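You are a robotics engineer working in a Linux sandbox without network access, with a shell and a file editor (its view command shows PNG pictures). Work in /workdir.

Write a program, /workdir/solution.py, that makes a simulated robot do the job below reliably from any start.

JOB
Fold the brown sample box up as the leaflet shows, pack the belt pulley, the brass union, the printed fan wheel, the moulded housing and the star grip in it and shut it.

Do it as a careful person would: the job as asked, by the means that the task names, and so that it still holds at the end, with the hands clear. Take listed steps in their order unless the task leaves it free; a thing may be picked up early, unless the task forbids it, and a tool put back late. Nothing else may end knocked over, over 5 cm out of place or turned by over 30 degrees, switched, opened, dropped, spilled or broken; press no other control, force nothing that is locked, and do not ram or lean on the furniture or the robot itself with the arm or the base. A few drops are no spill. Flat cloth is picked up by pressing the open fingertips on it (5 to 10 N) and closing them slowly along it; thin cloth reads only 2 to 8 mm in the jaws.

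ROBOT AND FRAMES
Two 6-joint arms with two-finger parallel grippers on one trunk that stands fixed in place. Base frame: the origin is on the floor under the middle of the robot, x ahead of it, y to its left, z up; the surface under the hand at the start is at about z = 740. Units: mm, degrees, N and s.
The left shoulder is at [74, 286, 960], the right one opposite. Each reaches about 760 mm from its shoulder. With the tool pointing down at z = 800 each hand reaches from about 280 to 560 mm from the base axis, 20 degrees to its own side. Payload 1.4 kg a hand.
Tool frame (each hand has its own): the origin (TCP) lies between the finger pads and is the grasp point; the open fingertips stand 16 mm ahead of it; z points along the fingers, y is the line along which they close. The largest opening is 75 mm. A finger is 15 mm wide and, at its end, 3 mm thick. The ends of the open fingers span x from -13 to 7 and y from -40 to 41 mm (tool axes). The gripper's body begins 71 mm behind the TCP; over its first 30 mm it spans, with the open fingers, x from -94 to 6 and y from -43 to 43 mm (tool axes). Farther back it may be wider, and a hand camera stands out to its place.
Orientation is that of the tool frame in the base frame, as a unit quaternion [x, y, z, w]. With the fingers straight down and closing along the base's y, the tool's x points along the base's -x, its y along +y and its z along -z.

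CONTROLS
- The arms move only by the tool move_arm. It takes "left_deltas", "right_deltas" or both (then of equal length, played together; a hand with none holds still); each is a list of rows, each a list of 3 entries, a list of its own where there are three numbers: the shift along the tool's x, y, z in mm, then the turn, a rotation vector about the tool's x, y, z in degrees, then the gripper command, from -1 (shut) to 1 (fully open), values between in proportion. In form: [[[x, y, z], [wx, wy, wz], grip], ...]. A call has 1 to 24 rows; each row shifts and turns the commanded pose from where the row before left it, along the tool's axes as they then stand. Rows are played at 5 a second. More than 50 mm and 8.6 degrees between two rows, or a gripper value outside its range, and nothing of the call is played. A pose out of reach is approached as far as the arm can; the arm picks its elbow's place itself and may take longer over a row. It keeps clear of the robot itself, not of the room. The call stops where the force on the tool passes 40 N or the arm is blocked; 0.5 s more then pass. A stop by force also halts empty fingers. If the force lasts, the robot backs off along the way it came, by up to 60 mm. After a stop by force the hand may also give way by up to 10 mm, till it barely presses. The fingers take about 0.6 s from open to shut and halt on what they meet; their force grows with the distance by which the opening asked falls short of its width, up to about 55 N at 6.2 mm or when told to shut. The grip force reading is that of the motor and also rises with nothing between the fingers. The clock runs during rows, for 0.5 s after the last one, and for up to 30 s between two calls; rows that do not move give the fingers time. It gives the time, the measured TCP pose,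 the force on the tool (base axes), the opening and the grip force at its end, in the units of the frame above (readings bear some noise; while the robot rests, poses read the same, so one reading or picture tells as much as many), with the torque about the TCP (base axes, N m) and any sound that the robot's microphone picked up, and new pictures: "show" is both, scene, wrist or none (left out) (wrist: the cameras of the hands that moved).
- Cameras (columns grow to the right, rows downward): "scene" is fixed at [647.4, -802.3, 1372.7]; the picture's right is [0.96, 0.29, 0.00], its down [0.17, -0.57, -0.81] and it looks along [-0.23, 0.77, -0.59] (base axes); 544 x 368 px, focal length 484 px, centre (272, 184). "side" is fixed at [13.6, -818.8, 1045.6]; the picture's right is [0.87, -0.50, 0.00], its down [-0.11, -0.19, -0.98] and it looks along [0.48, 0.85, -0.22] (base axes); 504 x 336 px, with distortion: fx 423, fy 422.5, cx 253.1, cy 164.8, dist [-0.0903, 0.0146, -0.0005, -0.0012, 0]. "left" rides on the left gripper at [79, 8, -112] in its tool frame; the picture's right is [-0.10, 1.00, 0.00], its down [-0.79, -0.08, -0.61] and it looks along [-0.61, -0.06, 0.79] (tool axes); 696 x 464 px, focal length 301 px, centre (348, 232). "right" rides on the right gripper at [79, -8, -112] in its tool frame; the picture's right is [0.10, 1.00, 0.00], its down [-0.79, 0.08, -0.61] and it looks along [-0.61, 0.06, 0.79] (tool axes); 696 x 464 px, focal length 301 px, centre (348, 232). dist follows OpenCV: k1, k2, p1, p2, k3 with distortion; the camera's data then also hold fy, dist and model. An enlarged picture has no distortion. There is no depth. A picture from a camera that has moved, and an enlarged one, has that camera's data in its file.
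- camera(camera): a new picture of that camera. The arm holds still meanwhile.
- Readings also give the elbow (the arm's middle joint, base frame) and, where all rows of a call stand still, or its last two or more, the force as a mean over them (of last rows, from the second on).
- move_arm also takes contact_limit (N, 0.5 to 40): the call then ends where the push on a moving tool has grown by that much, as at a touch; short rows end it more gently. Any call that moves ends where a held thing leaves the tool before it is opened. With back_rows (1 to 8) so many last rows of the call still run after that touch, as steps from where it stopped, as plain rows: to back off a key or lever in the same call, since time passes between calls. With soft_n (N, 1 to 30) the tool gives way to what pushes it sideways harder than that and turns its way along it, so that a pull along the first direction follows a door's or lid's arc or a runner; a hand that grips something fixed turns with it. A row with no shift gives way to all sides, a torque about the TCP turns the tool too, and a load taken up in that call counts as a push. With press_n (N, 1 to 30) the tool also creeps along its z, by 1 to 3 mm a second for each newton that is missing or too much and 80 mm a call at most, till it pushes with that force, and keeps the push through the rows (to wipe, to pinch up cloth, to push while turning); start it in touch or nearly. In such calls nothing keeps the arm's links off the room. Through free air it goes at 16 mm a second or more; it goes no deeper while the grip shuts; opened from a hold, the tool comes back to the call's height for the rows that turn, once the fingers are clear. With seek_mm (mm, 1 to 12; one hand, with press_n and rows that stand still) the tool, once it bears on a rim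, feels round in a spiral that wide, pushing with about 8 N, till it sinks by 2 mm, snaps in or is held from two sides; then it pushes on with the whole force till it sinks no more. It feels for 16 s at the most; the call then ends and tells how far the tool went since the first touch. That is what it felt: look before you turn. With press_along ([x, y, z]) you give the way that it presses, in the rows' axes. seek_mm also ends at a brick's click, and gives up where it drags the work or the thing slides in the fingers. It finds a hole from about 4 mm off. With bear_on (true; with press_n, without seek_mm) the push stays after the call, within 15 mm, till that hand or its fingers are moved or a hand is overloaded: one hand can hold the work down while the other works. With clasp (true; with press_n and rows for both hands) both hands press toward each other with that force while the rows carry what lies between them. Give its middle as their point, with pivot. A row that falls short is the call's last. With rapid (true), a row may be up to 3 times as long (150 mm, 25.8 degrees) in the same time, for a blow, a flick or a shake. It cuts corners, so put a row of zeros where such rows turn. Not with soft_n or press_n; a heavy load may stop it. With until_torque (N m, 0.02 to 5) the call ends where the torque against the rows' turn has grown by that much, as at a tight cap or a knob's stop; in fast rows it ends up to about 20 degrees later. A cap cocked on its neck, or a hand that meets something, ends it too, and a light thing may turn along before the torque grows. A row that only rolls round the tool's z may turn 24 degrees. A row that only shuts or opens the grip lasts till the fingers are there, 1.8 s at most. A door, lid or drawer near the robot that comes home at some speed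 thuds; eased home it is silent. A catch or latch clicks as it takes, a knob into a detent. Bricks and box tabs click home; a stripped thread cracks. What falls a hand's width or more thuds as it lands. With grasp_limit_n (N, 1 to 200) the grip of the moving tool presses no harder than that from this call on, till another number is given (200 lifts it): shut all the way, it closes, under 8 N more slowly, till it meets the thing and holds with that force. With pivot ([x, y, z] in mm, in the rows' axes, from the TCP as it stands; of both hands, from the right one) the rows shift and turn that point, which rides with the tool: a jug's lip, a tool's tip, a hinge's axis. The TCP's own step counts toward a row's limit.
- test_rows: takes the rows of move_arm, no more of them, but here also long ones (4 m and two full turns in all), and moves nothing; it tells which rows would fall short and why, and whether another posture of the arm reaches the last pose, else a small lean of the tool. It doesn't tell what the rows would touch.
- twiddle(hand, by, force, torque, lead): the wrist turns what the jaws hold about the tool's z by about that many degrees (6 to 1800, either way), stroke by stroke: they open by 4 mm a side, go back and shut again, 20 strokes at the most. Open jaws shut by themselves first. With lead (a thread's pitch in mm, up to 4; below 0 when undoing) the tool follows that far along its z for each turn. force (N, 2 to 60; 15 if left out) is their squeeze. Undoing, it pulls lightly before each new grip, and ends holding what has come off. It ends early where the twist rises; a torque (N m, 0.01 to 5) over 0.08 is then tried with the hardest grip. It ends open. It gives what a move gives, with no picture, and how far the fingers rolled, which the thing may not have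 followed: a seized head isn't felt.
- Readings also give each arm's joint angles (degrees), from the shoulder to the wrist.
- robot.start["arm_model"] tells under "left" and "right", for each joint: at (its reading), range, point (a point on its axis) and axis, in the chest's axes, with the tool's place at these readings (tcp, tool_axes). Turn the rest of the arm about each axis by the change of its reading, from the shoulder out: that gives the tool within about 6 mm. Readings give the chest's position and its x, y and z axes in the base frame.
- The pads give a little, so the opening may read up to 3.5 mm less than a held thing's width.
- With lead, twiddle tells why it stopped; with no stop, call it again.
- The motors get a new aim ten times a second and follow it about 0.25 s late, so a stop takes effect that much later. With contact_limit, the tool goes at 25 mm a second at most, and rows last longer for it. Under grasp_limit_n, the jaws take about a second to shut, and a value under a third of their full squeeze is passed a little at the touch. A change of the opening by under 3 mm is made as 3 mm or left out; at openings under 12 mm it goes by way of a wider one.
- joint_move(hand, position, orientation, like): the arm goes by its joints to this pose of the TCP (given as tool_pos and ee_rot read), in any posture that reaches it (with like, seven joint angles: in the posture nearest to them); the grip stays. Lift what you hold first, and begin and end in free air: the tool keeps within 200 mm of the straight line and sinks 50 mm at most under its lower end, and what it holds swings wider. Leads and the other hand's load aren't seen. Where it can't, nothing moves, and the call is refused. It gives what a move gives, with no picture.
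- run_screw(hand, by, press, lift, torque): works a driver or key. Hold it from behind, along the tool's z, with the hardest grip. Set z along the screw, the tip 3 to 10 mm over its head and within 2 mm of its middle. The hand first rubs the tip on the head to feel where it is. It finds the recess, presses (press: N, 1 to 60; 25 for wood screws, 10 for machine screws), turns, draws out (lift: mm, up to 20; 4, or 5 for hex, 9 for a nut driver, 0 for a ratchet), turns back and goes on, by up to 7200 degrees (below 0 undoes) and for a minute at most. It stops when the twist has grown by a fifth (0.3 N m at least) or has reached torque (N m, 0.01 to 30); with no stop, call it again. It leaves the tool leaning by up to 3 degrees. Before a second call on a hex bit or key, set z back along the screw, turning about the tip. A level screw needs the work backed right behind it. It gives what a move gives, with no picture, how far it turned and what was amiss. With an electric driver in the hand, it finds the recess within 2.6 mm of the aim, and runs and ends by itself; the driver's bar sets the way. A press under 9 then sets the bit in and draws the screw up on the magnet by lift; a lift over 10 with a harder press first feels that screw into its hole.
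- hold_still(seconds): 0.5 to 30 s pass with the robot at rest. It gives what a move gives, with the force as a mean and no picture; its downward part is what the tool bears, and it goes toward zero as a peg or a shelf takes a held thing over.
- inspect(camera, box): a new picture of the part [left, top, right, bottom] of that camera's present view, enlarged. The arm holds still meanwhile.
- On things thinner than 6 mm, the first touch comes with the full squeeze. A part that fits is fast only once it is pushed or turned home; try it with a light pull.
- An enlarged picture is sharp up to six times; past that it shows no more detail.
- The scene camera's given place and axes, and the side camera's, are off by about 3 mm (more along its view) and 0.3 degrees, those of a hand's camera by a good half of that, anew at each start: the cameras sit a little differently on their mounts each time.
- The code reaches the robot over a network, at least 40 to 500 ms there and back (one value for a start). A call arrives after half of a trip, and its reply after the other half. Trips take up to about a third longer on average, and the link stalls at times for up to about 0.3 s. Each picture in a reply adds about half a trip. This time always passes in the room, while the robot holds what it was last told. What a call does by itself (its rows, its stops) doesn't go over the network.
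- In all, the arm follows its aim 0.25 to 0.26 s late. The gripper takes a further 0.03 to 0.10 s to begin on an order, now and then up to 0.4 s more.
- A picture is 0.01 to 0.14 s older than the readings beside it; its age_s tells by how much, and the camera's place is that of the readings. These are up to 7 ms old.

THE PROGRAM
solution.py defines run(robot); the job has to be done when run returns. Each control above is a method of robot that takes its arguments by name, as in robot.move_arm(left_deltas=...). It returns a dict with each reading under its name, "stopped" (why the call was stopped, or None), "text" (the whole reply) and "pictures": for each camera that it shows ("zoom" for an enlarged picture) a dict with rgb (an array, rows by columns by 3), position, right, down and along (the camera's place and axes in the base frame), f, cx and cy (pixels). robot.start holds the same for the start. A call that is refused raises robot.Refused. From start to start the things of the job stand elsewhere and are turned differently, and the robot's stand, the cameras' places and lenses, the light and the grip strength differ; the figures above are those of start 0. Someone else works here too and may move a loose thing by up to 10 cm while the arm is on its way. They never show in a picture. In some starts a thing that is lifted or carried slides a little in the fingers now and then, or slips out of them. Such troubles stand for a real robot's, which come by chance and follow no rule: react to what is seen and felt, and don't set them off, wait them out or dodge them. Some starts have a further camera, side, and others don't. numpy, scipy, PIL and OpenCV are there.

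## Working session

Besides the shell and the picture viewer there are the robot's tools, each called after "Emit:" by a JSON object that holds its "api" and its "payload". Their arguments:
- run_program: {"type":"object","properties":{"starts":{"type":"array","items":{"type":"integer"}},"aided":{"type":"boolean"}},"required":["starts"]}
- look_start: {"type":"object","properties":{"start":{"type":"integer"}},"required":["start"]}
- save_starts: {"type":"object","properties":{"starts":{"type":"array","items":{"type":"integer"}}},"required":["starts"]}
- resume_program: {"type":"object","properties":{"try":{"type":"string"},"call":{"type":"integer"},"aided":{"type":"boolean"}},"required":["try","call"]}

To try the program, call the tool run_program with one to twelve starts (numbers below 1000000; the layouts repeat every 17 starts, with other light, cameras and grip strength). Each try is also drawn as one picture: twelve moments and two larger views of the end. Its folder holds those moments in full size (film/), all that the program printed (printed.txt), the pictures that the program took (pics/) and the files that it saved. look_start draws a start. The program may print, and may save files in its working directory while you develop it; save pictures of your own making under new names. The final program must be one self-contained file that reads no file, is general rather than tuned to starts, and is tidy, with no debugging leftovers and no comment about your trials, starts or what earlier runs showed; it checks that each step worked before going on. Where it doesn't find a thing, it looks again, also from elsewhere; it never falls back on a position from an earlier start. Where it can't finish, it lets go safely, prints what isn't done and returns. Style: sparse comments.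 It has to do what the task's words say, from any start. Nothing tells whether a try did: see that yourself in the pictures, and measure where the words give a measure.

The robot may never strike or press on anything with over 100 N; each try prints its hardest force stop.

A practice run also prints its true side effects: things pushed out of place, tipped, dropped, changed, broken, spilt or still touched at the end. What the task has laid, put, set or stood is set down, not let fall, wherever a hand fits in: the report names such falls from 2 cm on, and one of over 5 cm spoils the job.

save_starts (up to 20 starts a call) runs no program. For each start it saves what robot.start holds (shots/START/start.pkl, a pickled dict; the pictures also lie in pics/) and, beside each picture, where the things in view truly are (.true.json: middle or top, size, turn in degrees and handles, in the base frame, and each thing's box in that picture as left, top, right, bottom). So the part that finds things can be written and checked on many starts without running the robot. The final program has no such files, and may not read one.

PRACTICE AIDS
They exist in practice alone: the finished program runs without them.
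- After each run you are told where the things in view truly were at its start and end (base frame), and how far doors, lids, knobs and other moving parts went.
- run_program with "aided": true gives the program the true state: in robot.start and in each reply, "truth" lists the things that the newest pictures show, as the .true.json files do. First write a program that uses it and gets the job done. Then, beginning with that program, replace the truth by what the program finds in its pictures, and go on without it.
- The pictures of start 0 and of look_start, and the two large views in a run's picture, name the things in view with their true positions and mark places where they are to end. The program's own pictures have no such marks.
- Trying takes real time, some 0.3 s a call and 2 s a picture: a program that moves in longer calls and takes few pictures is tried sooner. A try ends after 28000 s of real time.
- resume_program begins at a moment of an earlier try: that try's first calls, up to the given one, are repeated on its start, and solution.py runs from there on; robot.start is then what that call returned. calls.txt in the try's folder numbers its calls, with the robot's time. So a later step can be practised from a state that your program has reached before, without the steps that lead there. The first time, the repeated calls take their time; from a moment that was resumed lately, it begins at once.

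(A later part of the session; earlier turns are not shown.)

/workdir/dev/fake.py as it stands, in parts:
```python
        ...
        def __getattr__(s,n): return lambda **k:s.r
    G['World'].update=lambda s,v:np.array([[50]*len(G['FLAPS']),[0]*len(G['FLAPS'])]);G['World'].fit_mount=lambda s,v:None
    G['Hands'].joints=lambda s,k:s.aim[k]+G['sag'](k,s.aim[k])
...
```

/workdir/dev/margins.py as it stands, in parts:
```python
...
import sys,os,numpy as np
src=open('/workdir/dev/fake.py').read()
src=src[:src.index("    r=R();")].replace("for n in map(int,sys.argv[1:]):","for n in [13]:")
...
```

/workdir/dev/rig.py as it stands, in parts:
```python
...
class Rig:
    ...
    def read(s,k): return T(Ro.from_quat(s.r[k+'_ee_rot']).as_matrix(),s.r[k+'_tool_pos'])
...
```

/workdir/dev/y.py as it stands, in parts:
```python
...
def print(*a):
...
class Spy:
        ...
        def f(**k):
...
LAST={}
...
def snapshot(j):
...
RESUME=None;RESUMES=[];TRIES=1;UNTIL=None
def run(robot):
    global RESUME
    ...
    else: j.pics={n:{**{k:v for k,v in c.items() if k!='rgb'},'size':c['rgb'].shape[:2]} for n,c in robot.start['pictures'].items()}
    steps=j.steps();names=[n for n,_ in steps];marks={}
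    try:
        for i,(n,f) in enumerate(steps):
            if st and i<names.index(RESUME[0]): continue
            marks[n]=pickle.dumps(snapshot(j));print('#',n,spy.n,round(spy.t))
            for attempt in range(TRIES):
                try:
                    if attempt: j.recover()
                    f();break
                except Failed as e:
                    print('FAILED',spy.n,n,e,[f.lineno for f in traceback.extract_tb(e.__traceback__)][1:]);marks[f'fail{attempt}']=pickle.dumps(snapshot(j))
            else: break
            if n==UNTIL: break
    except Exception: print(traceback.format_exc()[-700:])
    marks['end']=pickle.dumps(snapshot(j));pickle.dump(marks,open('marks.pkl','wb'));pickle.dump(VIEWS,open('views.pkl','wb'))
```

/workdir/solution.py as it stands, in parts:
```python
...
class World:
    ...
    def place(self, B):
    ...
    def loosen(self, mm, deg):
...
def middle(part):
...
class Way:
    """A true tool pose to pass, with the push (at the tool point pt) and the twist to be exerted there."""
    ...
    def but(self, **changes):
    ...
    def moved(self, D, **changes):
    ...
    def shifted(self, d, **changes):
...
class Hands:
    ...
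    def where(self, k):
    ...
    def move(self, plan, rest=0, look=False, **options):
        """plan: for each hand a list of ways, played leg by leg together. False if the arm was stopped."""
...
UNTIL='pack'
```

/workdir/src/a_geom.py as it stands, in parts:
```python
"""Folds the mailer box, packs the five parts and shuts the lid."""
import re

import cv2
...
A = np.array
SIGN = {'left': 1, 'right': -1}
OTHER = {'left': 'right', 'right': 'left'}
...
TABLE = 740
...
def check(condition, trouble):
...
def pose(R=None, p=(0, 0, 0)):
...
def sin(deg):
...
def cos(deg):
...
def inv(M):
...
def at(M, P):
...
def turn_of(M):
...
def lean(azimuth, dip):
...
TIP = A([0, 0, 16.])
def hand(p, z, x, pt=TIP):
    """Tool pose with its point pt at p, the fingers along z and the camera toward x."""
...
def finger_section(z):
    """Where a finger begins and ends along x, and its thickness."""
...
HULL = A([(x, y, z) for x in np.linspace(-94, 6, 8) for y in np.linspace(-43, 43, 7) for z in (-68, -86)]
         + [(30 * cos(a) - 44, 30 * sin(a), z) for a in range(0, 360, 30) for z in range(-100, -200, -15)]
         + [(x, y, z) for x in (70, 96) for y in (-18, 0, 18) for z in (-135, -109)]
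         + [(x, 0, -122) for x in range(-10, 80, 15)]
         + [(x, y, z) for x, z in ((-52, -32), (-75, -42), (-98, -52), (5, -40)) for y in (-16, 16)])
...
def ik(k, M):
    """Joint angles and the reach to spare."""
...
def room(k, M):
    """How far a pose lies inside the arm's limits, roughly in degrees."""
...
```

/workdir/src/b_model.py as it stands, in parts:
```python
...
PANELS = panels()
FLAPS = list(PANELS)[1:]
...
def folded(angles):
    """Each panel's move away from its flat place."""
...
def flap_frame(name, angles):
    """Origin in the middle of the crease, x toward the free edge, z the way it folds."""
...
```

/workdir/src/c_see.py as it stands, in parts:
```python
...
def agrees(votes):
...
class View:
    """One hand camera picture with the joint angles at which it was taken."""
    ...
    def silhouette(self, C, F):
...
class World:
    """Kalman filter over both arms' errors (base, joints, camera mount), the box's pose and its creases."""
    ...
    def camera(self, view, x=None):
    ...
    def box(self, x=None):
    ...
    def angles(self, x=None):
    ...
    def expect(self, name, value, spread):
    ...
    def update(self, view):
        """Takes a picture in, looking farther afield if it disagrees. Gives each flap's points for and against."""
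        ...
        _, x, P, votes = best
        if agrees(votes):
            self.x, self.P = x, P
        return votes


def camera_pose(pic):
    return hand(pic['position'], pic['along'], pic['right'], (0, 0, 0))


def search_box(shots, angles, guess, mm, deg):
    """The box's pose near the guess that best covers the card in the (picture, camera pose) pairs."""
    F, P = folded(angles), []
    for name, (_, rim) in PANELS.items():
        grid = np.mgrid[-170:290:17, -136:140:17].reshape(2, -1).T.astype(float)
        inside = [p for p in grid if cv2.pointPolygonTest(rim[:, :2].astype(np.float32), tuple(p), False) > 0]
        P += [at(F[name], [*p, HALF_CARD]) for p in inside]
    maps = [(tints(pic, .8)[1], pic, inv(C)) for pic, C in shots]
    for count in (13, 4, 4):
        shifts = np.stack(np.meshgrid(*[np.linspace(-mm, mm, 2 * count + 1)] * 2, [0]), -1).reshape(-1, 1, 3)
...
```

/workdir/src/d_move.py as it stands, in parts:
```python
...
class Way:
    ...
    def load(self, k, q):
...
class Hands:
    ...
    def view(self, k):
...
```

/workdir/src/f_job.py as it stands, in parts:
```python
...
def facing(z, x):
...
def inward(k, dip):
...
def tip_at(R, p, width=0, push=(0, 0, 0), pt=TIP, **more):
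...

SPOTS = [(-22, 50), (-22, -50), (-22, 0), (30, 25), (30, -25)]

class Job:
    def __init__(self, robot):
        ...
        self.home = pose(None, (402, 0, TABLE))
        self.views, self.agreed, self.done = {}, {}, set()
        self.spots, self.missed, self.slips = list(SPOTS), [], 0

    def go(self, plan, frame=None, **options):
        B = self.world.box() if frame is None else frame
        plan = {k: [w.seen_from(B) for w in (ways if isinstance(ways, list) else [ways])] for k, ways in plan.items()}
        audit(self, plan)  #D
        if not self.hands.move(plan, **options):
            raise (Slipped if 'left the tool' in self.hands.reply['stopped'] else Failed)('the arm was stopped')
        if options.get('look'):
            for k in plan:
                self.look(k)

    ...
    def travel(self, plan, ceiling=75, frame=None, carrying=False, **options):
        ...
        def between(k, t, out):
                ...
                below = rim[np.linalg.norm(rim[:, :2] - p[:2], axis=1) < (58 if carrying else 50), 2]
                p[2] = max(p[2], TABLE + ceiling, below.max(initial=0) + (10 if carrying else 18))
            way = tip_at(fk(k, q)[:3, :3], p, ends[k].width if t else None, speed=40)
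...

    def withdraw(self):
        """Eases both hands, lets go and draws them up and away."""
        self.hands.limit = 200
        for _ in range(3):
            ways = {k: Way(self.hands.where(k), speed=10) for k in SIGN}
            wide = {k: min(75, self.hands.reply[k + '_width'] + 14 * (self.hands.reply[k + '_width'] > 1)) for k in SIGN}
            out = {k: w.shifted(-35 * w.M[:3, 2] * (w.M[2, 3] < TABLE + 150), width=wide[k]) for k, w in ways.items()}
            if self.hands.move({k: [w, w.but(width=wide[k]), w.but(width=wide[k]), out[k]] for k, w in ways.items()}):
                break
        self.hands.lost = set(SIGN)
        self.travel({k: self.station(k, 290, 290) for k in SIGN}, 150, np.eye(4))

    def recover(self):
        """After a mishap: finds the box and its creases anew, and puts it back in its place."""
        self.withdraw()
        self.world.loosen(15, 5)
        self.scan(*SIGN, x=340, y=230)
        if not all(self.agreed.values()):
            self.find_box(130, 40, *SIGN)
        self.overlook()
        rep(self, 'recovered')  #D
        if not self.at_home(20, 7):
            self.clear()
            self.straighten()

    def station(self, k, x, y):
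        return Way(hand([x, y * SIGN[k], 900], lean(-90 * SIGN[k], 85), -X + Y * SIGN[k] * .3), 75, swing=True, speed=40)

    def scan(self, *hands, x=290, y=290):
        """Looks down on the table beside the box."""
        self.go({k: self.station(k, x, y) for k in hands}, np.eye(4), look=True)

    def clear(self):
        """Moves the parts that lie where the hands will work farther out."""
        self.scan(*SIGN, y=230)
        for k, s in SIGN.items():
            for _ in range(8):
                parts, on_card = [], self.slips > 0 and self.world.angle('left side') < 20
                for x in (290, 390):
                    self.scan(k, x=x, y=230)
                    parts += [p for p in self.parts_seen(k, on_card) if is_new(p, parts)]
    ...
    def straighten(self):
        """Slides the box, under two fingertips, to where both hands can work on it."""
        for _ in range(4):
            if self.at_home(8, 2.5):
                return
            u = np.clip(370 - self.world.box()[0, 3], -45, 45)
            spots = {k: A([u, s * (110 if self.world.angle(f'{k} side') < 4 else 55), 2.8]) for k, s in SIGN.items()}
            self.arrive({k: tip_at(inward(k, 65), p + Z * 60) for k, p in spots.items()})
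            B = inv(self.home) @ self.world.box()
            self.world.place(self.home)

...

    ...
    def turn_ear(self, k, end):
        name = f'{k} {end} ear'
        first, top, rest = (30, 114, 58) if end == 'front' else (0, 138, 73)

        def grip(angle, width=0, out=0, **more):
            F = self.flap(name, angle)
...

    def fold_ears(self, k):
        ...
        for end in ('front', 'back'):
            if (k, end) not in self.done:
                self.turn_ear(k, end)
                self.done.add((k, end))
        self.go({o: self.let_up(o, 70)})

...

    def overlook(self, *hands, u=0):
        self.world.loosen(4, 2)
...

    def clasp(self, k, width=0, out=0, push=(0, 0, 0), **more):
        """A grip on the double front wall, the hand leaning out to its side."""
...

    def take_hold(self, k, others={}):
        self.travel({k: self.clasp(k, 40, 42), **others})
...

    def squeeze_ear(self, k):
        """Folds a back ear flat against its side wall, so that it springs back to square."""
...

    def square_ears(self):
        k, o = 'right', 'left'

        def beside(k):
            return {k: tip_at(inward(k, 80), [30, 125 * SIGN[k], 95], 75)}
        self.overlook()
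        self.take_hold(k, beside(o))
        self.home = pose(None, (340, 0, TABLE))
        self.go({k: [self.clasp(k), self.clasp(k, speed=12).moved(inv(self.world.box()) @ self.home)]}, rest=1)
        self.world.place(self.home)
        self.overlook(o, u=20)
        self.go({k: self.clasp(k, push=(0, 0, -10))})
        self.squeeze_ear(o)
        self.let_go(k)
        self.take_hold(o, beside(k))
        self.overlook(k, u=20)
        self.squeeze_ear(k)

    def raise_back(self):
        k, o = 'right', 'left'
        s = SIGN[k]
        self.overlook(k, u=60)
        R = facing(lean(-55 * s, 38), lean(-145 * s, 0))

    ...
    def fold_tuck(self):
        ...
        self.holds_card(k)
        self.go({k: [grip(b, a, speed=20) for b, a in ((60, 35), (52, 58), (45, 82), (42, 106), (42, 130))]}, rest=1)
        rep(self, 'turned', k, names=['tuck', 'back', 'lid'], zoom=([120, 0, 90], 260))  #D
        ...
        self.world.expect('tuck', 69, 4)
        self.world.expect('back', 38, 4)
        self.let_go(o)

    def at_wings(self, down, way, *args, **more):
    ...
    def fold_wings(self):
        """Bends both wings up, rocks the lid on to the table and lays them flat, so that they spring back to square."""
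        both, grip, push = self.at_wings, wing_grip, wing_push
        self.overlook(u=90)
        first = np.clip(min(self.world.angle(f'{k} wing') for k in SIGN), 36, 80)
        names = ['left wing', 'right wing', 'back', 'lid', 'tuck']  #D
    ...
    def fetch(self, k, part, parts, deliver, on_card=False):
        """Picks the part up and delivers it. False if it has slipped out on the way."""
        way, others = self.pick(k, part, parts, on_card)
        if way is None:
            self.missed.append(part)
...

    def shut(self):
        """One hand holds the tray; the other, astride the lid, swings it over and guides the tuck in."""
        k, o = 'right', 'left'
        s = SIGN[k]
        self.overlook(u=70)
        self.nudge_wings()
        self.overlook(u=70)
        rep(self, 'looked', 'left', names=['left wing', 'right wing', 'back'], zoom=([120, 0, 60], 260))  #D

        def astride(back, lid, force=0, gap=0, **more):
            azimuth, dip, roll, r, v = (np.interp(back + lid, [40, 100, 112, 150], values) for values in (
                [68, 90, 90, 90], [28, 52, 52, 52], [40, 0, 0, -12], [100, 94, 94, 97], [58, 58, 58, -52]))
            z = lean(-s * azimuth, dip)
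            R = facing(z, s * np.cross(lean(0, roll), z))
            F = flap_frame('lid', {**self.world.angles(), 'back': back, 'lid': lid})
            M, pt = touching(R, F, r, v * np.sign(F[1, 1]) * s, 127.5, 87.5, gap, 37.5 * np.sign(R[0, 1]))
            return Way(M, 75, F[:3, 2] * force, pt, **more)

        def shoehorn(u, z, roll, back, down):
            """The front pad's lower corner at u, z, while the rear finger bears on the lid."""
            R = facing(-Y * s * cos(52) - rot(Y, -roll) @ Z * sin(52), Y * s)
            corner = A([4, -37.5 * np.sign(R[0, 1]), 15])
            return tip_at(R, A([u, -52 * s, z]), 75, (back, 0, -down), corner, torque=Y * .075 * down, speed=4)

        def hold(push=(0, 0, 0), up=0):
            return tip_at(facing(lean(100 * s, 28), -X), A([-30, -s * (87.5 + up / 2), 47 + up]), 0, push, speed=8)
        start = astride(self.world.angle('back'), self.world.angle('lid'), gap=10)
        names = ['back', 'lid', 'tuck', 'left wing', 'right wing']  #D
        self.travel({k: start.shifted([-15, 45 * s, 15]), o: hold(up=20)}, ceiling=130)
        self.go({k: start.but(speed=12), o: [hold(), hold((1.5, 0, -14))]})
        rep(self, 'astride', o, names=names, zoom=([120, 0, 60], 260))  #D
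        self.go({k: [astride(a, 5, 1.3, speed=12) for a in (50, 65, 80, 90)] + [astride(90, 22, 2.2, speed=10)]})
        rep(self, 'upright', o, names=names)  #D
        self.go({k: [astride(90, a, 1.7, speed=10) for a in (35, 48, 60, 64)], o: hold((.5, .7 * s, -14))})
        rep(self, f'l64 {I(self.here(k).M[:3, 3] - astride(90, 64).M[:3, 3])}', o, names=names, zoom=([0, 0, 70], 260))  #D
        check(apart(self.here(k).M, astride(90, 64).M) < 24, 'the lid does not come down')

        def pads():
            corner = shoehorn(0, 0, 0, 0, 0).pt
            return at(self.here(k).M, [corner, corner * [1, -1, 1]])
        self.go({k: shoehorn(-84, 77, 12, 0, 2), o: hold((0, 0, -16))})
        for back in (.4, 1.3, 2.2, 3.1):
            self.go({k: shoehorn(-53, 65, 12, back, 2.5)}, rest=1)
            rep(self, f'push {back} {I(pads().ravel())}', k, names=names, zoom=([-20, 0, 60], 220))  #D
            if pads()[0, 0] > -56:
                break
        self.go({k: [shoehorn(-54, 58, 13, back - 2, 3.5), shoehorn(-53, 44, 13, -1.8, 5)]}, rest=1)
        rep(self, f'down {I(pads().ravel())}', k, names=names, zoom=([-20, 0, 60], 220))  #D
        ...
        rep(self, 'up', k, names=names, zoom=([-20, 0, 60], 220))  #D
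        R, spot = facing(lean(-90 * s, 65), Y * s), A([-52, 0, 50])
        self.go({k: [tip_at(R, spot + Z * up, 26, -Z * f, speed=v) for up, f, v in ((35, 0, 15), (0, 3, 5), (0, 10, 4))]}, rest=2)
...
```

View /workdir/tmp/a.png

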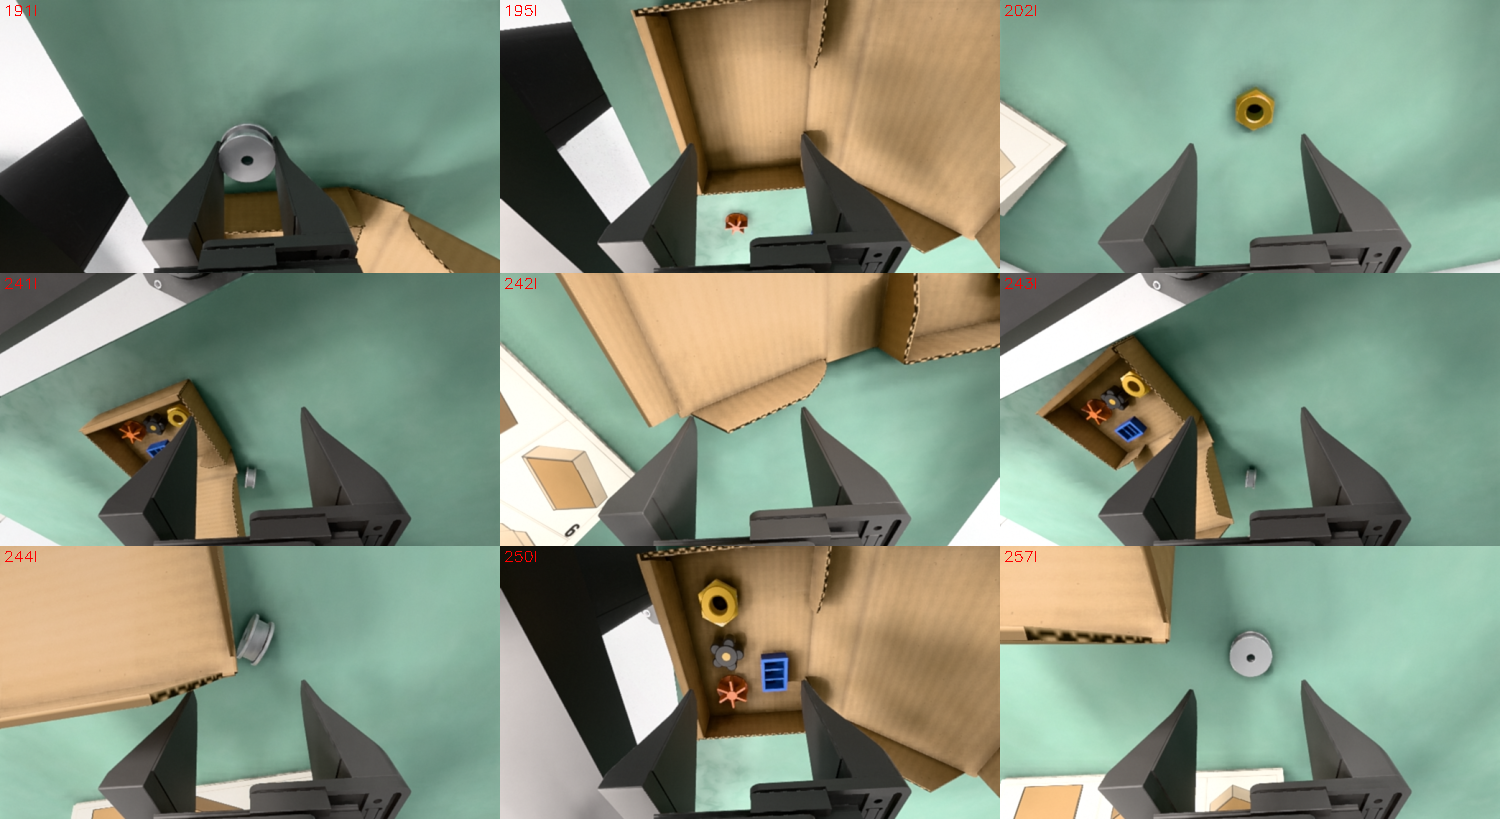

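```bash
cd /workdir && cat > tmp/t9.py <<'E'
exec(open('/workdir/tmp/lib.py').read())
z=np.arange(16,-56,-1.);b,f,t=finger_section(z)
pts=np.vstack([np.c_[b+(f-b)*w,s*(1.4+t*y),z] for w in np.linspace(0,1,25) for s in(1,-1) for y in(0,.5,1)]+[HULL])
for lean_,v in((52,50),(52,42),(52,58),(46,50)):
  for r in(12,15,18,22,26):
    for a in range(100,150):
        ang={**dict.fromkeys(FLAPS,0),'back':42,'tuck':a};F=flap_frame('tuck',ang)
        M=hand(at(F,[r,0,0])-Y*v,-F[:3,0]*cos(lean_)+Y*sin(lean_),Y);P=at(inv(folded(ang)['lid'])@M,pts);P=P[(P[:,2]<2.8)&(P[:,2]>-6)]
        if any(cv2.pointPolygonTest(PANELS[n][1][:,:2].astype(np.float32),tuple(p[:2]),False)>0 for n in('lid','right wing') for p in P):break
    q=ik('right',pose(None,(340,0,740))@hand(at(F:=flap_frame('tuck',{**ang,'tuck':130}),[r,0,0])-Y*v,-F[:3,0]*cos(lean_)+Y*sin(lean_),Y))[0]
    print(lean_,v,r,a,q.round(),end=' | ')
  print()
E
python3 tmp/t9.py
```

```text
52 50 12 100 [ 12.  54. 119. -77.  49.  92.] | 52 50 15 107 [ 12.  54. 120. -77.  50.  92.] | 52 50 18 112 [ 12.  54. 120. -78.  50.  92.] | 52 50 22 117 [ 12.  53. 121. -78.  50.  92.] | 52 50 26 123 [ 12.  53. 123. -79.  50.  92.] | 
52 42 12 100 [ 13.  54. 118. -76.  51.  92.] | 52 42 15 100 [ 13.  54. 119. -77.  51.  92.] | 52 42 18 100 [ 13.  54. 120. -77.  51.  92.] | 52 42 22 104 [ 13.  53. 121. -78.  51.  92.] | 52 42 26 113 [ 13.  53. 122. -79.  51.  92.] | 
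52 58 12 111 [ 10.  54. 119. -77.  48.  92.] | 52 58 15 121 [ 10.  54. 120. -77.  48.  92.] | 52 58 18 123 [ 11.  54. 121. -78.  48.  92.] | 52 58 22 127 [ 11.  53. 122. -78.  49.  92.] | 52 58 26 133 [ 11.  53. 123. -79.  49.  92.] | 
46 50 12 112 [ 13.  53. 123. -79.  57.  92.] | 46 50 15 118 [ 13.  52. 124. -79.  57.  92.] | 46 50 18 126 [ 14.  52. 125. -80.  57.  92.] | 46 50 22 134 [ 14.  52. 126. -81.  58.  92.] | 46 50 26 140 [ 14.  51. 127. -81.  58.  92.] | 
```

```bash
cd /workdir && cat > tmp/t9.py <<'E'
exec(open('/workdir/tmp/lib.py').read())
for bx in (330,340,355):
 for lean_,v in((52,50),(48,56),(46,54),(46,58)):
  def grip(back,a,r,lift=0):
    F=flap_frame('tuck',{**dict.fromkeys(FLAPS,0),'back':back,'tuck':a,'lid':2});return pose(None,(bx,0,740))@hand(at(F,[r,0,lift])-Y*v,-F[:3,0]*cos(lean_)+Y*sin(lean_),Y)
  print(bx,lean_,v,'approach',[round(room('right',grip(39,a,52,-15))) for a in(45,55,65,70,75)],'lifted',round(room('right',grip(68,12,20,4))),round(room('right',grip(68,12,14,4))),'end',round(room('right',grip(42,130,20))),'away',round(room('right',grip(42,70,55))), ik('right',grip(39,65,52,-15))[0].round(), ik('right',grip(68,12,20,4))[0].round())
E
python3 tmp/t9.py
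```

```text
330 52 50 approach [13, 13, 13, 14, 14] lifted 10 10 end 5 away 13 [ 10.  42.  88.  23.  42. 105.] [ 11.  36.  90.  47.  38. 108.]
330 48 56 approach [14, 14, 14, 15, 15] lifted 12 12 end 4 away 14 [ 10.  40.  87.  27.  46. 104.] [ 11.  36.  88.  52.  42. 106.]
330 46 54 approach [14, 14, 14, 14, 15] lifted 11 11 end 3 away 14 [ 11.  39.  87.  28.  48. 104.] [ 12.  36.  86.  53.  44. 107.]
330 46 58 approach [14, 14, 15, 15, 15] lifted 12 12 end 3 away 14 [ 10.  39.  87.  28.  48. 103.] [ 11.  36.  86.  54.  44. 106.]
340 52 50 approach [13, 13, 14, 14, 14] lifted 11 10 end 7 away 14 [ 10.  44.  84.  25.  42. 104.] [ 11.  39.  87.  49.  38. 107.]
340 48 56 approach [10, 15, 15, 15, 15] lifted 12 12 end 5 away 15 [ 10.  42.  84.  28.  46. 103.] [ 11.  38.  84.  54.  42. 106.]
340 46 54 approach [9, 14, 14, 15, 15] lifted 12 12 end 5 away 14 [ 11.  42.  83.  29.  48. 104.] [ 11.  38.  83.  55.  44. 106.]
340 46 58 approach [9, 15, 15, 15, 15] lifted 12 12 end 5 away 15 [ 10.  42.  84.  30.  48. 103.] [ 11.  38.  83.  56.  44. 106.]
355 52 50 approach [5, 14, 14, 14, 15] lifted 11 11 end 10 away 14 [  9.  47.  78.  28.  41. 104.] [ 10.  42.  81.  52.  38. 107.]
355 48 56 approach [3, 15, 15, 15, 16] lifted 13 13 end 8 away 15 [ 10.  46.  78.  31.  45. 103.] [ 10.  42.  78.  56.  42. 105.]
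355 46 54 approach [2, 15, 15, 15, 15] lifted 12 12 end 8 away 15 [ 10.  45.  78.  32.  48. 103.] [ 11.  42.  77.  58.  44. 106.]
355 46 58 approach [2, 15, 15, 15, 16] lifted 13 13 end 7 away 15 [ 10.  45.  78.  33.  47. 103.] [ 10.  42.  77.  58.  44. 105.]
```

```bash
cd /workdir && python3 - <<'E'
s=open('src/c_see.py').read()
s=s.replace('''        if agrees(votes):
            self.x, self.P = x, P
        return votes
''','''        if agrees(votes):
            self.x, self.P = x, P
        return votes

    def refold(self, views, *names):
        """Searches these creases' angles anew, and takes them if the card is covered much better. Gives the gain."""
        shots = [(view, inv(self.camera(view)) @ self.box()) for view in views]

        def cover(angles):
            F = folded({**self.angles(), **dict(zip(names, angles))})
            return sum(cv2.sumElems(view.kind * view.silhouette(C, F))[0] for view, C in shots)
        best = max(itertools.product(range(0, 109, 6), repeat=len(names)), key=cover)
        gain = cover(best) - cover(())
        if gain > 900:
            for name, angle in zip(names, best):
                self.expect(name, angle, 4)
        return gain
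''')
open('src/c_see.py','w').write(s)
s=open('src/a_geom.py').read()
s=s.replace('import re\n','import itertools\nimport re\n')
open('src/a_geom.py','w').write(s)
E
cat > tmp/r1.py <<'E'
exec(open('/workdir/tmp/lib.py').read())
for run in sorted(glob.glob('/workdir/runs/'+sys.argv[1])):
  V=pickle.load(open(run+'/views.pkl','rb'));m={k:pickle.loads(v)['n'] for k,v in pickle.load(open(run+'/marks.pkl','rb')).items()}
  for step,names in (('back ears',['front','top','left side','right side','left back ear','right back ear']),('back',['right back ear','left back ear']),('tuck',['back']),('wings',['tuck','back']),('shut',['left wing','right wing'])):
    if step not in m: continue
    n=min(d['n'] for d in V if d['n']>m[step]);ds=[d for d in V if d['n']==n]
    W=World(740);d=ds[-1];W.x,W.P=d['x'].copy(),d['P'].copy();W.play=dict(d['play']);vs=[View(d['k'],d['pic'],d['tool'],d['q'],d['width']) for d in ds];W.update(vs[-1]);x=W.x.copy();out=[];t=time.time()
    for name in names:
        W.x=x.copy();g=W.refold(vs,name);a=W.angle(name);W.x=x.copy();W.x[W.FLAP[name]]=0;g0=W.refold(vs,name)
        out.append(f"{name}:{x[W.FLAP[name]]:.0f} {g:.0f}|{g0:.0f}>{W.angle(name):.0f}")
    print(run[-7:],step,*out,round(time.time()-t,1),sep='  ')
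E
python3 tmp/r1.py '065_start[157]'
```

```text
_start1  back ears  front:94 -410|22592>96  top:85 187|215>0  left side:91 -37|15203>90  right side:89 1|16349>90  left back ear:73 8|0>0  right back ear:74 11|0>0  0.3
_start1  back  right back ear:90 2|0>0  left back ear:88 -12|1159>90  0.1
_start1  tuck  back:40 -36|12812>42  0.0
_start1  wings  tuck:64 256|82>0  back:39 -491|24700>42  0.1
_start1  shut  left wing:82 4|4654>66  right wing:76 -1|4634>72  0.1
_start5  back ears  front:94 -407|21919>96  top:85 122|160>0  left side:90 -2|15431>90  right side:89 -45|15916>90  left back ear:71 5|0>0  right back ear:72 13|0>0  0.3
_start5  back  right back ear:90 12|0>0  left back ear:87 -24|1099>90  0.1
_start5  tuck  back:39 -417|12747>42  0.0
_start5  wings  tuck:69 587|1>0  back:27 -476|12450>30  0.1
_start5  shut  left wing:82 -2|5090>84  right wing:76 0|5665>78  0.1
_start7  back ears  front:94 -424|22450>96  top:85 107|143>0  left side:91 44|15543>90  right side:90 3|15667>90  left back ear:72 10|0>0  right back ear:73 13|0>0  0.3
_start7  back  right back ear:90 8|0>0  left back ear:87 -38|1089>84  0.1
_start7  tuck  back:40 -80|12635>42  0.0
_start7  wings  tuck:69 509|0>0  back:39 -479|24325>42  0.1
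_start7  shut  left wing:82 0|4735>84  right wing:77 8|4589>90  0.1
```

```bash
cd /workdir && python3 - <<'E'
s=open('src/f_job.py').read()
def rep(a,b,n=1):
    global s
    assert s.count(a)>=1,a
    if n==1: assert s.count(a)==1,(a,s.count(a))
    s=s.replace(a,b)
rep('''        self.views, self.agreed, self.done = {}, {}, set()
''','''        self.views, self.agreed, self.holder = {}, {}, None
''')
rep("(10 if carrying else 18))","18)")
# withdraw / recover
i=s.index('    def withdraw(self)');j=s.index('    def station(self')
s=s[:i]+'''    def withdraw(self):
        """Lowers what a hand may carry, eases both hands, lets go and draws them up and away."""
        for k in SIGN:
            if self.hands.width[k] == 0 and self.hands.reply[k + '_width'] > 15:
                way = Way(self.hands.where(k), speed=6)
                self.hands.move({k: way.shifted(Z * (TABLE + 5 - at(way.M, TIP)[2]))}, rest=2)
        self.hands.limit, self.holder = 200, None
        for _ in range(3):
            ways = {k: Way(self.hands.where(k), speed=10) for k in SIGN}
            wide = {k: min(75, self.hands.reply[k + '_width'] + 14 * (self.hands.reply[k + '_width'] > 1)) for k in SIGN}
            out = {k: w.shifted(-35 * w.M[:3, 2] * (w.M[2, 3] < TABLE + 150), width=wide[k]) for k, w in ways.items()}
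            if self.hands.move({k: [w, w.but(width=wide[k]), w.but(width=wide[k]), out[k]] for k, w in ways.items()}):
                break
        self.hands.lost = set(SIGN)
        self.travel({k: self.station(k, 290, 290) for k in SIGN}, 150, np.eye(4))

    def refold(self, names, hands):
        for name in names:
            gain = self.world.refold([self.views[k] for k in hands], *(('back', 'lid') if name == 'lid' else [name]))
            if gain > 450: print('  refold', name, round(gain), round(self.world.angle(name)), *self.robot.a(name))  #D

    def recover(self, step):
        """After a mishap: finds the box and its creases anew, and puts it back in its place."""
        self.withdraw()
        self.world.loosen(15, 5)
        for name in step.least:
            self.world.expect(name, self.world.angle(name), 6)
        for x in (340, 290, 390):
            self.scan(*SIGN, x=x, y=230)
            if not all(self.agreed.values()):
                self.find_box(130, 40, *SIGN)
            elif x != 340:
                break
            self.refold(FLAPS, SIGN)
        rep(self, f'recovered {I(self.world.x[36:38])} {I(self.world.x[41:])}')  #D
        if step.at_home and not self.at_home(20, 7):
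            if not self.has_tray():
                self.clear()
            self.straighten()
        self.overlook(u=step.u)

    def has_tray(self):
        return self.world.angle('front') > 75

'''+s[j:]
rep('''        """Slides the box, under two fingertips, to where both hands can work on it."""
        for _ in range(4):
            if self.at_home(8, 2.5):
                return
            u = np.clip''','''        """Slides the box to where both hands can work on it."""
        for _ in range(4):
            if self.at_home(8, 2.5):
                return
            if self.has_tray():
                self.slide(self.home)
                self.let_go()
                self.overlook()
                continue
            u = np.clip''')
rep('''        first, top, rest = (30, 114, 58) if end == 'front' else (0, 138, 73)
''','''        first, top, rest = (30, 114, 58) if end == 'front' else (0, 138, 73)
        first = max(first, self.world.angle(name))
''')
rep('''            if (k, end) not in self.done:
                self.turn_ear(k, end)
                self.done.add((k, end))
''','''            if self.world.angle(f'{k} {end} ear') < 50:
                self.turn_ear(k, end)
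''')
i=s.index('    def overlook(self');j=s.index('    def clasp(self')
s=s[:i]+'''    def overlook(self, u=0):
        """Looks at the box with the free hands."""
        self.world.loosen(4, 2)
        self.arrive({k: tip_at(facing(lean(-90 * s, 78), [-1, .6 * s, 0]), [u + 25, 105 * s, 100], 75)
                     for k, s in SIGN.items() if k != self.holder})

'''+s[j:]
i=s.index('    def take_hold(self');j=s.index('    def squeeze_ear')
s=s[:i]+'''    def take_hold(self, k):
        if self.holder != k:
            o = OTHER[k]
            self.let_go()
            self.travel({k: self.clasp(k, 40, 42), o: tip_at(inward(o, 80), [30, 125 * SIGN[o], 95], 75)})
            self.go({k: [self.clasp(k, 40, speed=15), self.clasp(k), self.clasp(k), self.clasp(k, push=(0, 0, -10))]})
            self.holds_card(k)
            self.holder = k

    def let_go(self):
        k, self.holder = self.holder, None
        if k:
            self.go({k: [self.clasp(k), self.clasp(k, 36), self.clasp(k, 36), self.clasp(k, 36, 45)]})

    def slide(self, goal):
        """Slides the tray there by its front wall, and keeps hold of it."""
        k = 'left' if goal[1, 3] > self.world.box()[1, 3] + 20 else 'right'
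        self.take_hold(k)
        self.go({k: [self.clasp(k), self.clasp(k, speed=12).moved(inv(self.world.box()) @ goal)]}, rest=1)
        self.world.place(goal)
        self.world.loosen(5, 2)

'''+s[j:]
i=s.index('    def square_ears(self');j=s.index('    def raise_back')
s=s[:i]+'''    def square_ears(self):
        self.home = pose(None, (340, 0, TABLE))
        self.slide(self.home)
        for k in SIGN:
            self.take_hold(OTHER[k])
            self.overlook(20)
            self.go({OTHER[k]: self.clasp(OTHER[k], push=(0, 0, -10))})
            self.squeeze_ear(k)

'''+s[j:]
rep('''        s = SIGN[k]
        self.overlook(k, u=60)
''','''        s = SIGN[k]
        self.take_hold(o)
''')
rep('''        k, o = 'right', 'left'
        self.overlook(k, u=90)
        low = self.world.angle('back')

        def grip(back, angle, width=0, r=15, lift=0, **more):
            F = flap_frame('tuck', {**self.world.angles(), 'back': back, 'tuck': angle})
            return Way(hand(at(F, [r, 0, lift]) + Y * 50 * SIGN[k], -F[:3, 0] * cos(52) - Y * sin(52) * SIGN[k], -Y * SIGN[k]), width, **more)

        def under(t):
            back, angle, width = low + (68 - low) * t, first + (12 - first) * t, 68 - 44 * t
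            return grip(back, angle, width, 13, width / 2 - 38 * sin(angle) - 2, speed=14)
        first = next((a for a in range(40, 65, 4) if room(k, grip(low, a, 68, 52, -15).M) > 4), 65)
        self.travel({k: grip(low, first, 68, 52, -15)}, ceiling=150)
        self.go({k: [grip(low, first, 68, 13, -15, speed=12)] + [under(t) for t in (0, .33, .66, 1)]}, rest=2)
        rep(self, f'lifted {first}', k,''','''        k, low = 'right', self.world.angle('back')
        self.take_hold(OTHER[k])

        def grip(back, angle, width=0, r=20, lift=0, **more):
            F = flap_frame('tuck', {**self.world.angles(), 'back': back, 'tuck': angle})
            return Way(hand(at(F, [r, 0, lift]) + Y * 55 * SIGN[k], -F[:3, 0] * cos(47) - Y * sin(47) * SIGN[k], -Y * SIGN[k]), width, **more)

        def under(t):
            back, angle, width = low + (68 - low) * t, 65 - 53 * t, 68 - 44 * t
            return grip(back, angle, width, 13 + 6 * t, width / 2 - 38 * sin(angle) - 2, speed=14)
        self.travel({k: grip(low, 65, 68, 52, -15)}, ceiling=150)
        self.go({k: [grip(low, 65, 68, 13, -15, speed=12)] + [under(t) for t in (0, .33, .66, 1)]}, rest=2)
        rep(self, 'lifted', k,''')
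rep("(42, 106), (42, 130))]","(42, 106), (42, 128))]")
rep('''        self.world.expect('back', 38, 4)
        self.let_go(o)
''','''        self.world.expect('back', 38, 4)
        self.let_go()
''')
rep('''        both, grip, push = self.at_wings, wing_grip, wing_push
        self.overlook(u=90)
''','''        both, grip, push = self.at_wings, wing_grip, wing_push
''')
rep('''        way, others = self.pick(k, part, parts, on_card)
''','''        B = self.world.box()
        u, v, _ = at(inv(B), [*middle(part), TABLE])
        if self.has_tray() and u > 70 and abs(v) < 140:
            self.slide(B @ pose(None, -Y * np.sign(v) * (160 - abs(v))))
            self.let_go()
            self.scan(*SIGN)
        way, others = self.pick(k, part, parts, on_card)
''')
i=s.index('    def shut(self)');j=s.index('        def astride(')
s=s[:i]+'''    def swing_lid(self):
        """One hand holds the tray; the other, astride the lid, swings it over and guides the tuck in."""
        k, o = 'right', 'left'
        s = SIGN[k]

'''+s[j:]
rep('''        self.go({k: [astride(a, 5, 1.3, speed=12) for a in (50, 65, 80, 90)] + [astride(90, 22, 2.2, speed=10)]})
        rep(self, 'upright', o, names=names)  #D
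        self.go({k: [astride(90, a, 1.7, speed=10) for a in (35, 48, 60, 64)], o: hold((.5, .7 * s, -14))})
''','''        self.go({k: [astride(a, max(lid, 5), 1.3, speed=12) for a in (50, 65, 80, 90) if a > back]
                 + [astride(90, max(lid, 22), 2.2, speed=10)]})
        rep(self, 'upright', o, names=names)  #D
        self.go({k: [astride(90, max(lid, a), 1.7, speed=10) for a in (35, 48, 60, 64)], o: hold((.5, .7 * s, -14))})
''')
rep('''        start = astride(self.world.angle('back'), self.world.angle('lid'), gap=10)
''','''        back, lid = self.world.angle('back'), self.world.angle('lid')
        start = astride(back, lid, gap=10)
''')
rep('''        for back in (.4, 1.3, 2.2, 3.1):
            self.go({k: shoehorn(-53, 65, 12, back, 2.5)}, rest=1)
            rep(self, f'push {back} ''','''        for force in (.4, 1.3, 2.2, 3.1):
            self.go({k: shoehorn(-53, 65, 12, force, 2.5)}, rest=1)
            rep(self, f'push {force} ''')
rep("shoehorn(-54, 58, 13, back - 2, 3.5)","shoehorn(-54, 58, 13, force - 2, 3.5)")
i=s.index("        R, spot = facing(lean(-90 * s, 65), Y * s)")
s=s[:i]+'''
    def shut(self):
        k = 'right'
        if not self.at_home(20, 7):
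            self.straighten()
        if self.world.angle('lid') < 28:
            self.nudge_wings()
            self.overlook(70)
            rep(self, 'looked', 'left', names=['left wing', 'right wing', 'back'], zoom=([120, 0, 60], 260))  #D
        R, spot = facing(lean(-90 * SIGN[k], 65), Y * SIGN[k]), A([-52, 0, 50])
        if self.world.angle('lid') < 74:
            self.swing_lid()
        else:
            self.travel({k: tip_at(R, spot + Z * 55, 26)})
        self.go({k: [tip_at(R, spot + Z * up, 26, -Z * f, speed=v) for up, f, v in ((35, 0, 15), (0, 3, 5), (0, 10, 4))]}, rest=2)
        rep(self, 'pressed', k, names=['back', 'lid', 'tuck', 'left wing', 'right wing'], zoom=([-20, 0, 60], 220))  #D
        self.go({k: [tip_at(R, spot + Z * up, 26, speed=v) for up, v in ((2, 5), (14, 5), (60, 30))]})
        for name, angle in (('back', 90), ('lid', 92), ('tuck', 87)):
            self.world.expect(name, angle, 3)

    def steps(self):
        return [Step('find the box', self.calibrate, at_home=False), Step('make room', self.clear, at_home=False),
                Step('straighten the blank', self.straighten, at_home=False),
                *[Step(f'raise the {k} side', partial(self.raise_side, k), {f'{k} side': 50}) for k in SIGN],
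                *[Step(f'fold the {k} ears in', partial(self.fold_ears, k), {f'{k} front ear': 40, f'{k} back ear': 50}) for k in SIGN],
                Step('roll the front wall', self.roll_front, {'front': 80, 'top': 60, 'inner': 60}),
                Step('square the back ears', self.square_ears, {f'{k} back ear': 81 for k in SIGN}, 60),
                Step('raise the back wall', self.raise_back, {'back': 20}, 90),
                Step('fold the tuck', self.fold_tuck, {'tuck': 45}, 90),
                Step('fold the wings', self.fold_wings, {f'{k} wing': 62 for k in SIGN}, 90),
                Step('pack the parts', self.pack, {'back': 10}, 70, redo=True),
                Step('shut the lid', self.shut, {'back': 80, 'lid': 85}, redo=True)]

    def reached(self, step):
        return all(self.world.angle(name) > angle for name, angle in step.least.items())

    def attempt(self, step, tries=4):
        """Does the step and sees whether it has worked. Gives the trouble if it cannot be done."""
        for i in range(tries):
            try:
                if i:
                    self.recover(step)
                if not (i and step.least and not step.redo and self.reached(step)):
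                    step.action()
                if step.least:
                    self.overlook(step.u)
                    self.refold(step.least, [k for k in SIGN if k != self.holder])
                    rep(self, 'seen ' + I(map(self.world.angle, step.least)), names=step.least)  #D
                    check(self.reached(step), 'the card has sprung back')
                return None
            except (Failed, self.robot.Refused, np.linalg.LinAlgError) as error:
                trouble = str(error)
                failed(self, i, error)  #D
        return trouble


def run(robot):
    job = Job(robot)
    steps, trouble = job.steps(), None
    while steps and not trouble:
        trouble = job.attempt(steps[0])
        steps = steps[trouble is None:]
    with suppress(Failed, robot.Refused):
        job.withdraw() if trouble else job.scan(*SIGN)
    if trouble:
        print(f'Gave up: {trouble}. Not done: {", ".join(step.name for step in steps)}.')
    else:
        print('The box is folded, packed and shut.')
'''
rep('''SPOTS = [''','''# least: the angles that the creases must keep afterwards; u: where along the box to look for that
Step = namedtuple('Step', 'name action least u at_home redo', defaults=({}, 0, True, False))
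SPOTS = [''')
open('src/f_job.py','w').write(s)
s=open('src/a_geom.py').read()
s=s.replace('import re\n','import re\nfrom collections import namedtuple\nfrom contextlib import suppress\nfrom functools import partial\n')
open('src/a_geom.py','w').write(s)

s=open('dev/y.py').read()
i=s.index('    steps=j.steps()')
s=s[:i]+'''    steps=j.steps()
    try:
        for i,(n,step) in enumerate(zip(NAMES,steps)):
            if st and i<NAMES.index(RESUME[0]): continue
            MARKS[n]=pickle.dumps(snapshot(j));print('#',n,spy.n,round(spy.t))
            if st and RECOVER and n==RESUME[0]: j.recover(step)
            if n in HOOKS: HOOKS[n](j)
            if j.attempt(step,TRIES) or n==UNTIL: break
    except Exception: print(traceback.format_exc()[-700:])
    MARKS['end']=pickle.dumps(snapshot(j));pickle.dump(MARKS,open('marks.pkl','wb'));pickle.dump(VIEWS,open('views.pkl','wb'))
MARKS={};RECOVER=False;HOOKS={}
NAMES=['calibrate','clear','straighten','left side','right side','left ears','right ears','front','back ears','back','tuck','wings','pack','shut']
def failed(j,i,e):
    print('FAILED',j.robot.n,e,[f.name for f in traceback.extract_tb(e.__traceback__)][1:]);MARKS[f'fail{sum(k.startswith("fail") for k in MARKS)}']=pickle.dumps(snapshot(j))
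'''
s=s.replace('TRIES=1','TRIES=3')
open('dev/y.py','w').write(s)
s=open('dev/fake.py').read()
s=s.replace("G['World'].fit_mount=","G['World'].refold=lambda *a:0;G['World'].fit_mount=")
open('dev/fake.py','w').write(s)
E
cat > dev/final <<'E'
#!/usr/bin/env python3
"""builds the stripped solution.py"""
import glob,ast
s=''.join(open(f).read() for f in sorted(glob.glob('/workdir/src/[a-y]*.py')))
s=''.join(l for l in s.splitlines(True) if not l.rstrip().endswith('#D'))
ast.parse(s);open('/workdir/solution.py','w').write(s);print(len(s.splitlines()),'lines')
E
chmod +x dev/final; dev/b ZOOM=False && python3 dev/fake.py 13 14 | cut -c1-150 | grep -v "CLASH.*box"
```

```text
layout 13 sim time 651
layout 14 sim time 794
   straighten LIMIT 75 left 23 82 14 89 66 -12 -87
```

```bash
cd /workdir && python3 - <<'E'
s=open('src/f_job.py').read()
def rep(a,b):
    global s
    assert s.count(a)==1,(a,s.count(a))
    s=s.replace(a,b)
rep('''            u = np.clip(370 - self.world.box()[0, 3], -45, 45)
            spots = {k: A([u, s * (110 if self.world.angle(f'{k} side') < 4 else 55), 2.8]) for k, s in SIGN.items()}
            self.arrive({k: tip_at(inward(k, 65), p + Z * 60) for k, p in spots.items()})
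''','''            B, flat = self.world.box(), all(self.world.angle(f'{k} side') < 6 for k in SIGN)
            u = np.clip(400 - B[0, 3] + 8 * min(0, 20 - abs(turn_of(B)[2])) / 4, -150 if flat else -45, 45)
            spots = {k: A([u, s * (110 if flat and u > -105 else 58), 2.8]) for k, s in SIGN.items()}
            self.arrive({k: tip_at(B[:3, :3].T @ inward(k, 65), p + Z * 60) for k, p in spots.items()})
''')
rep("400 - B[0, 3] + 8 * min(0, 20 - abs(turn_of(B)[2])) / 4","385 - B[0, 3]")
rep('''# least: the angles that the creases must keep afterwards; u: where along the box to look for that
Step = namedtuple('Step', 'name action least u at_home redo', defaults=({}, 0, True, False))
''','''# u: where along the box to look at the result; least: the angles that the creases must keep
Step = namedtuple('Step', 'name action u least', defaults=(None, {}))
''')
rep("if step.at_home and not self.at_home(20, 7):","if step.u is not None and not self.at_home(20, 7):")
rep("self.overlook(u=step.u)","self.overlook(step.u or 0)")
i=s.index("        return [Step('find the box'");j=s.index('    def reached')
s=s[:i]+'''        return [Step('find the box', self.calibrate),
                Step('make room', self.clear),
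                Step('straighten the blank', self.straighten),
                *[Step(f'raise the {k} side', partial(self.raise_side, k), 0, {f'{k} side': 50}) for k in SIGN],
                *[Step(f'fold the {k} ears in', partial(self.fold_ears, k), 0, {f'{k} front ear': 40, f'{k} back ear': 50}) for k in SIGN],
                Step('roll the front wall', self.roll_front, 0, {'front': 80, 'top': 60, 'inner': 60}),
                Step('square the back ears', self.square_ears, 60, {f'{k} back ear': 81 for k in SIGN}),
                Step('raise the back wall', self.raise_back, 90, {'back': 20}),
                Step('fold the tuck', self.fold_tuck, 90, {'tuck': 45}),
                Step('fold the wings', self.fold_wings, 90, {f'{k} wing': 62 for k in SIGN}),
                Step('pack the parts', self.pack, 70),
                Step('shut the lid', self.shut, 0, {'back': 80, 'lid': 85})]

'''+s[j:]
rep("if not (i and step.least and not step.redo and self.reached(step)):","if not (i and step.least and self.reached(step)):")
rep('''                if step.least:
                    self.overlook''','''                if step.u is not None:
                    self.overlook''')
open('src/f_job.py','w').write(s)
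E
dev/b ZOOM=False until=straighten && python3 dev/fake.py 0 1 2 3 5 6 9 10 11 14 15 | cut -c1-150 | grep -v "CLASH.*box"
```

```text
layout 0 sim time 181
layout 1 sim time 177
layout 2 sim time 178
layout 3 sim time 214
layout 5 sim time 222
layout 6 sim time 177
layout 9 sim time 176
layout 10 sim time 48
layout 11 sim time 48
layout 14 sim time 183
   straighten CLASH 79 beam left 6
layout 15 sim time 177
```

```bash
cd /workdir && dev/b ZOOM=False && cp -r src tmp/src_bak3
cat > dev/sum <<'E'
#!/bin/bash
# dev/sum RUN : one line per notable event
cd /workdir; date; for d in runs/$1*; do echo "== ${d##*/} $(grep '^#' $d/log.txt | tail -1) | $(tail -1 $d/log.txt | cut -c1-70)"; grep -E "FAILED|STOP|SHORT|LIMIT|refold|slipped|recovered|Traceback|Error|CLASH.*(hands|table)|resync" $d/log.txt | cut -c1-${2:-130} | head -${3:-12}; done
E
chmod +x dev/sum
```

```text
(no output)
```

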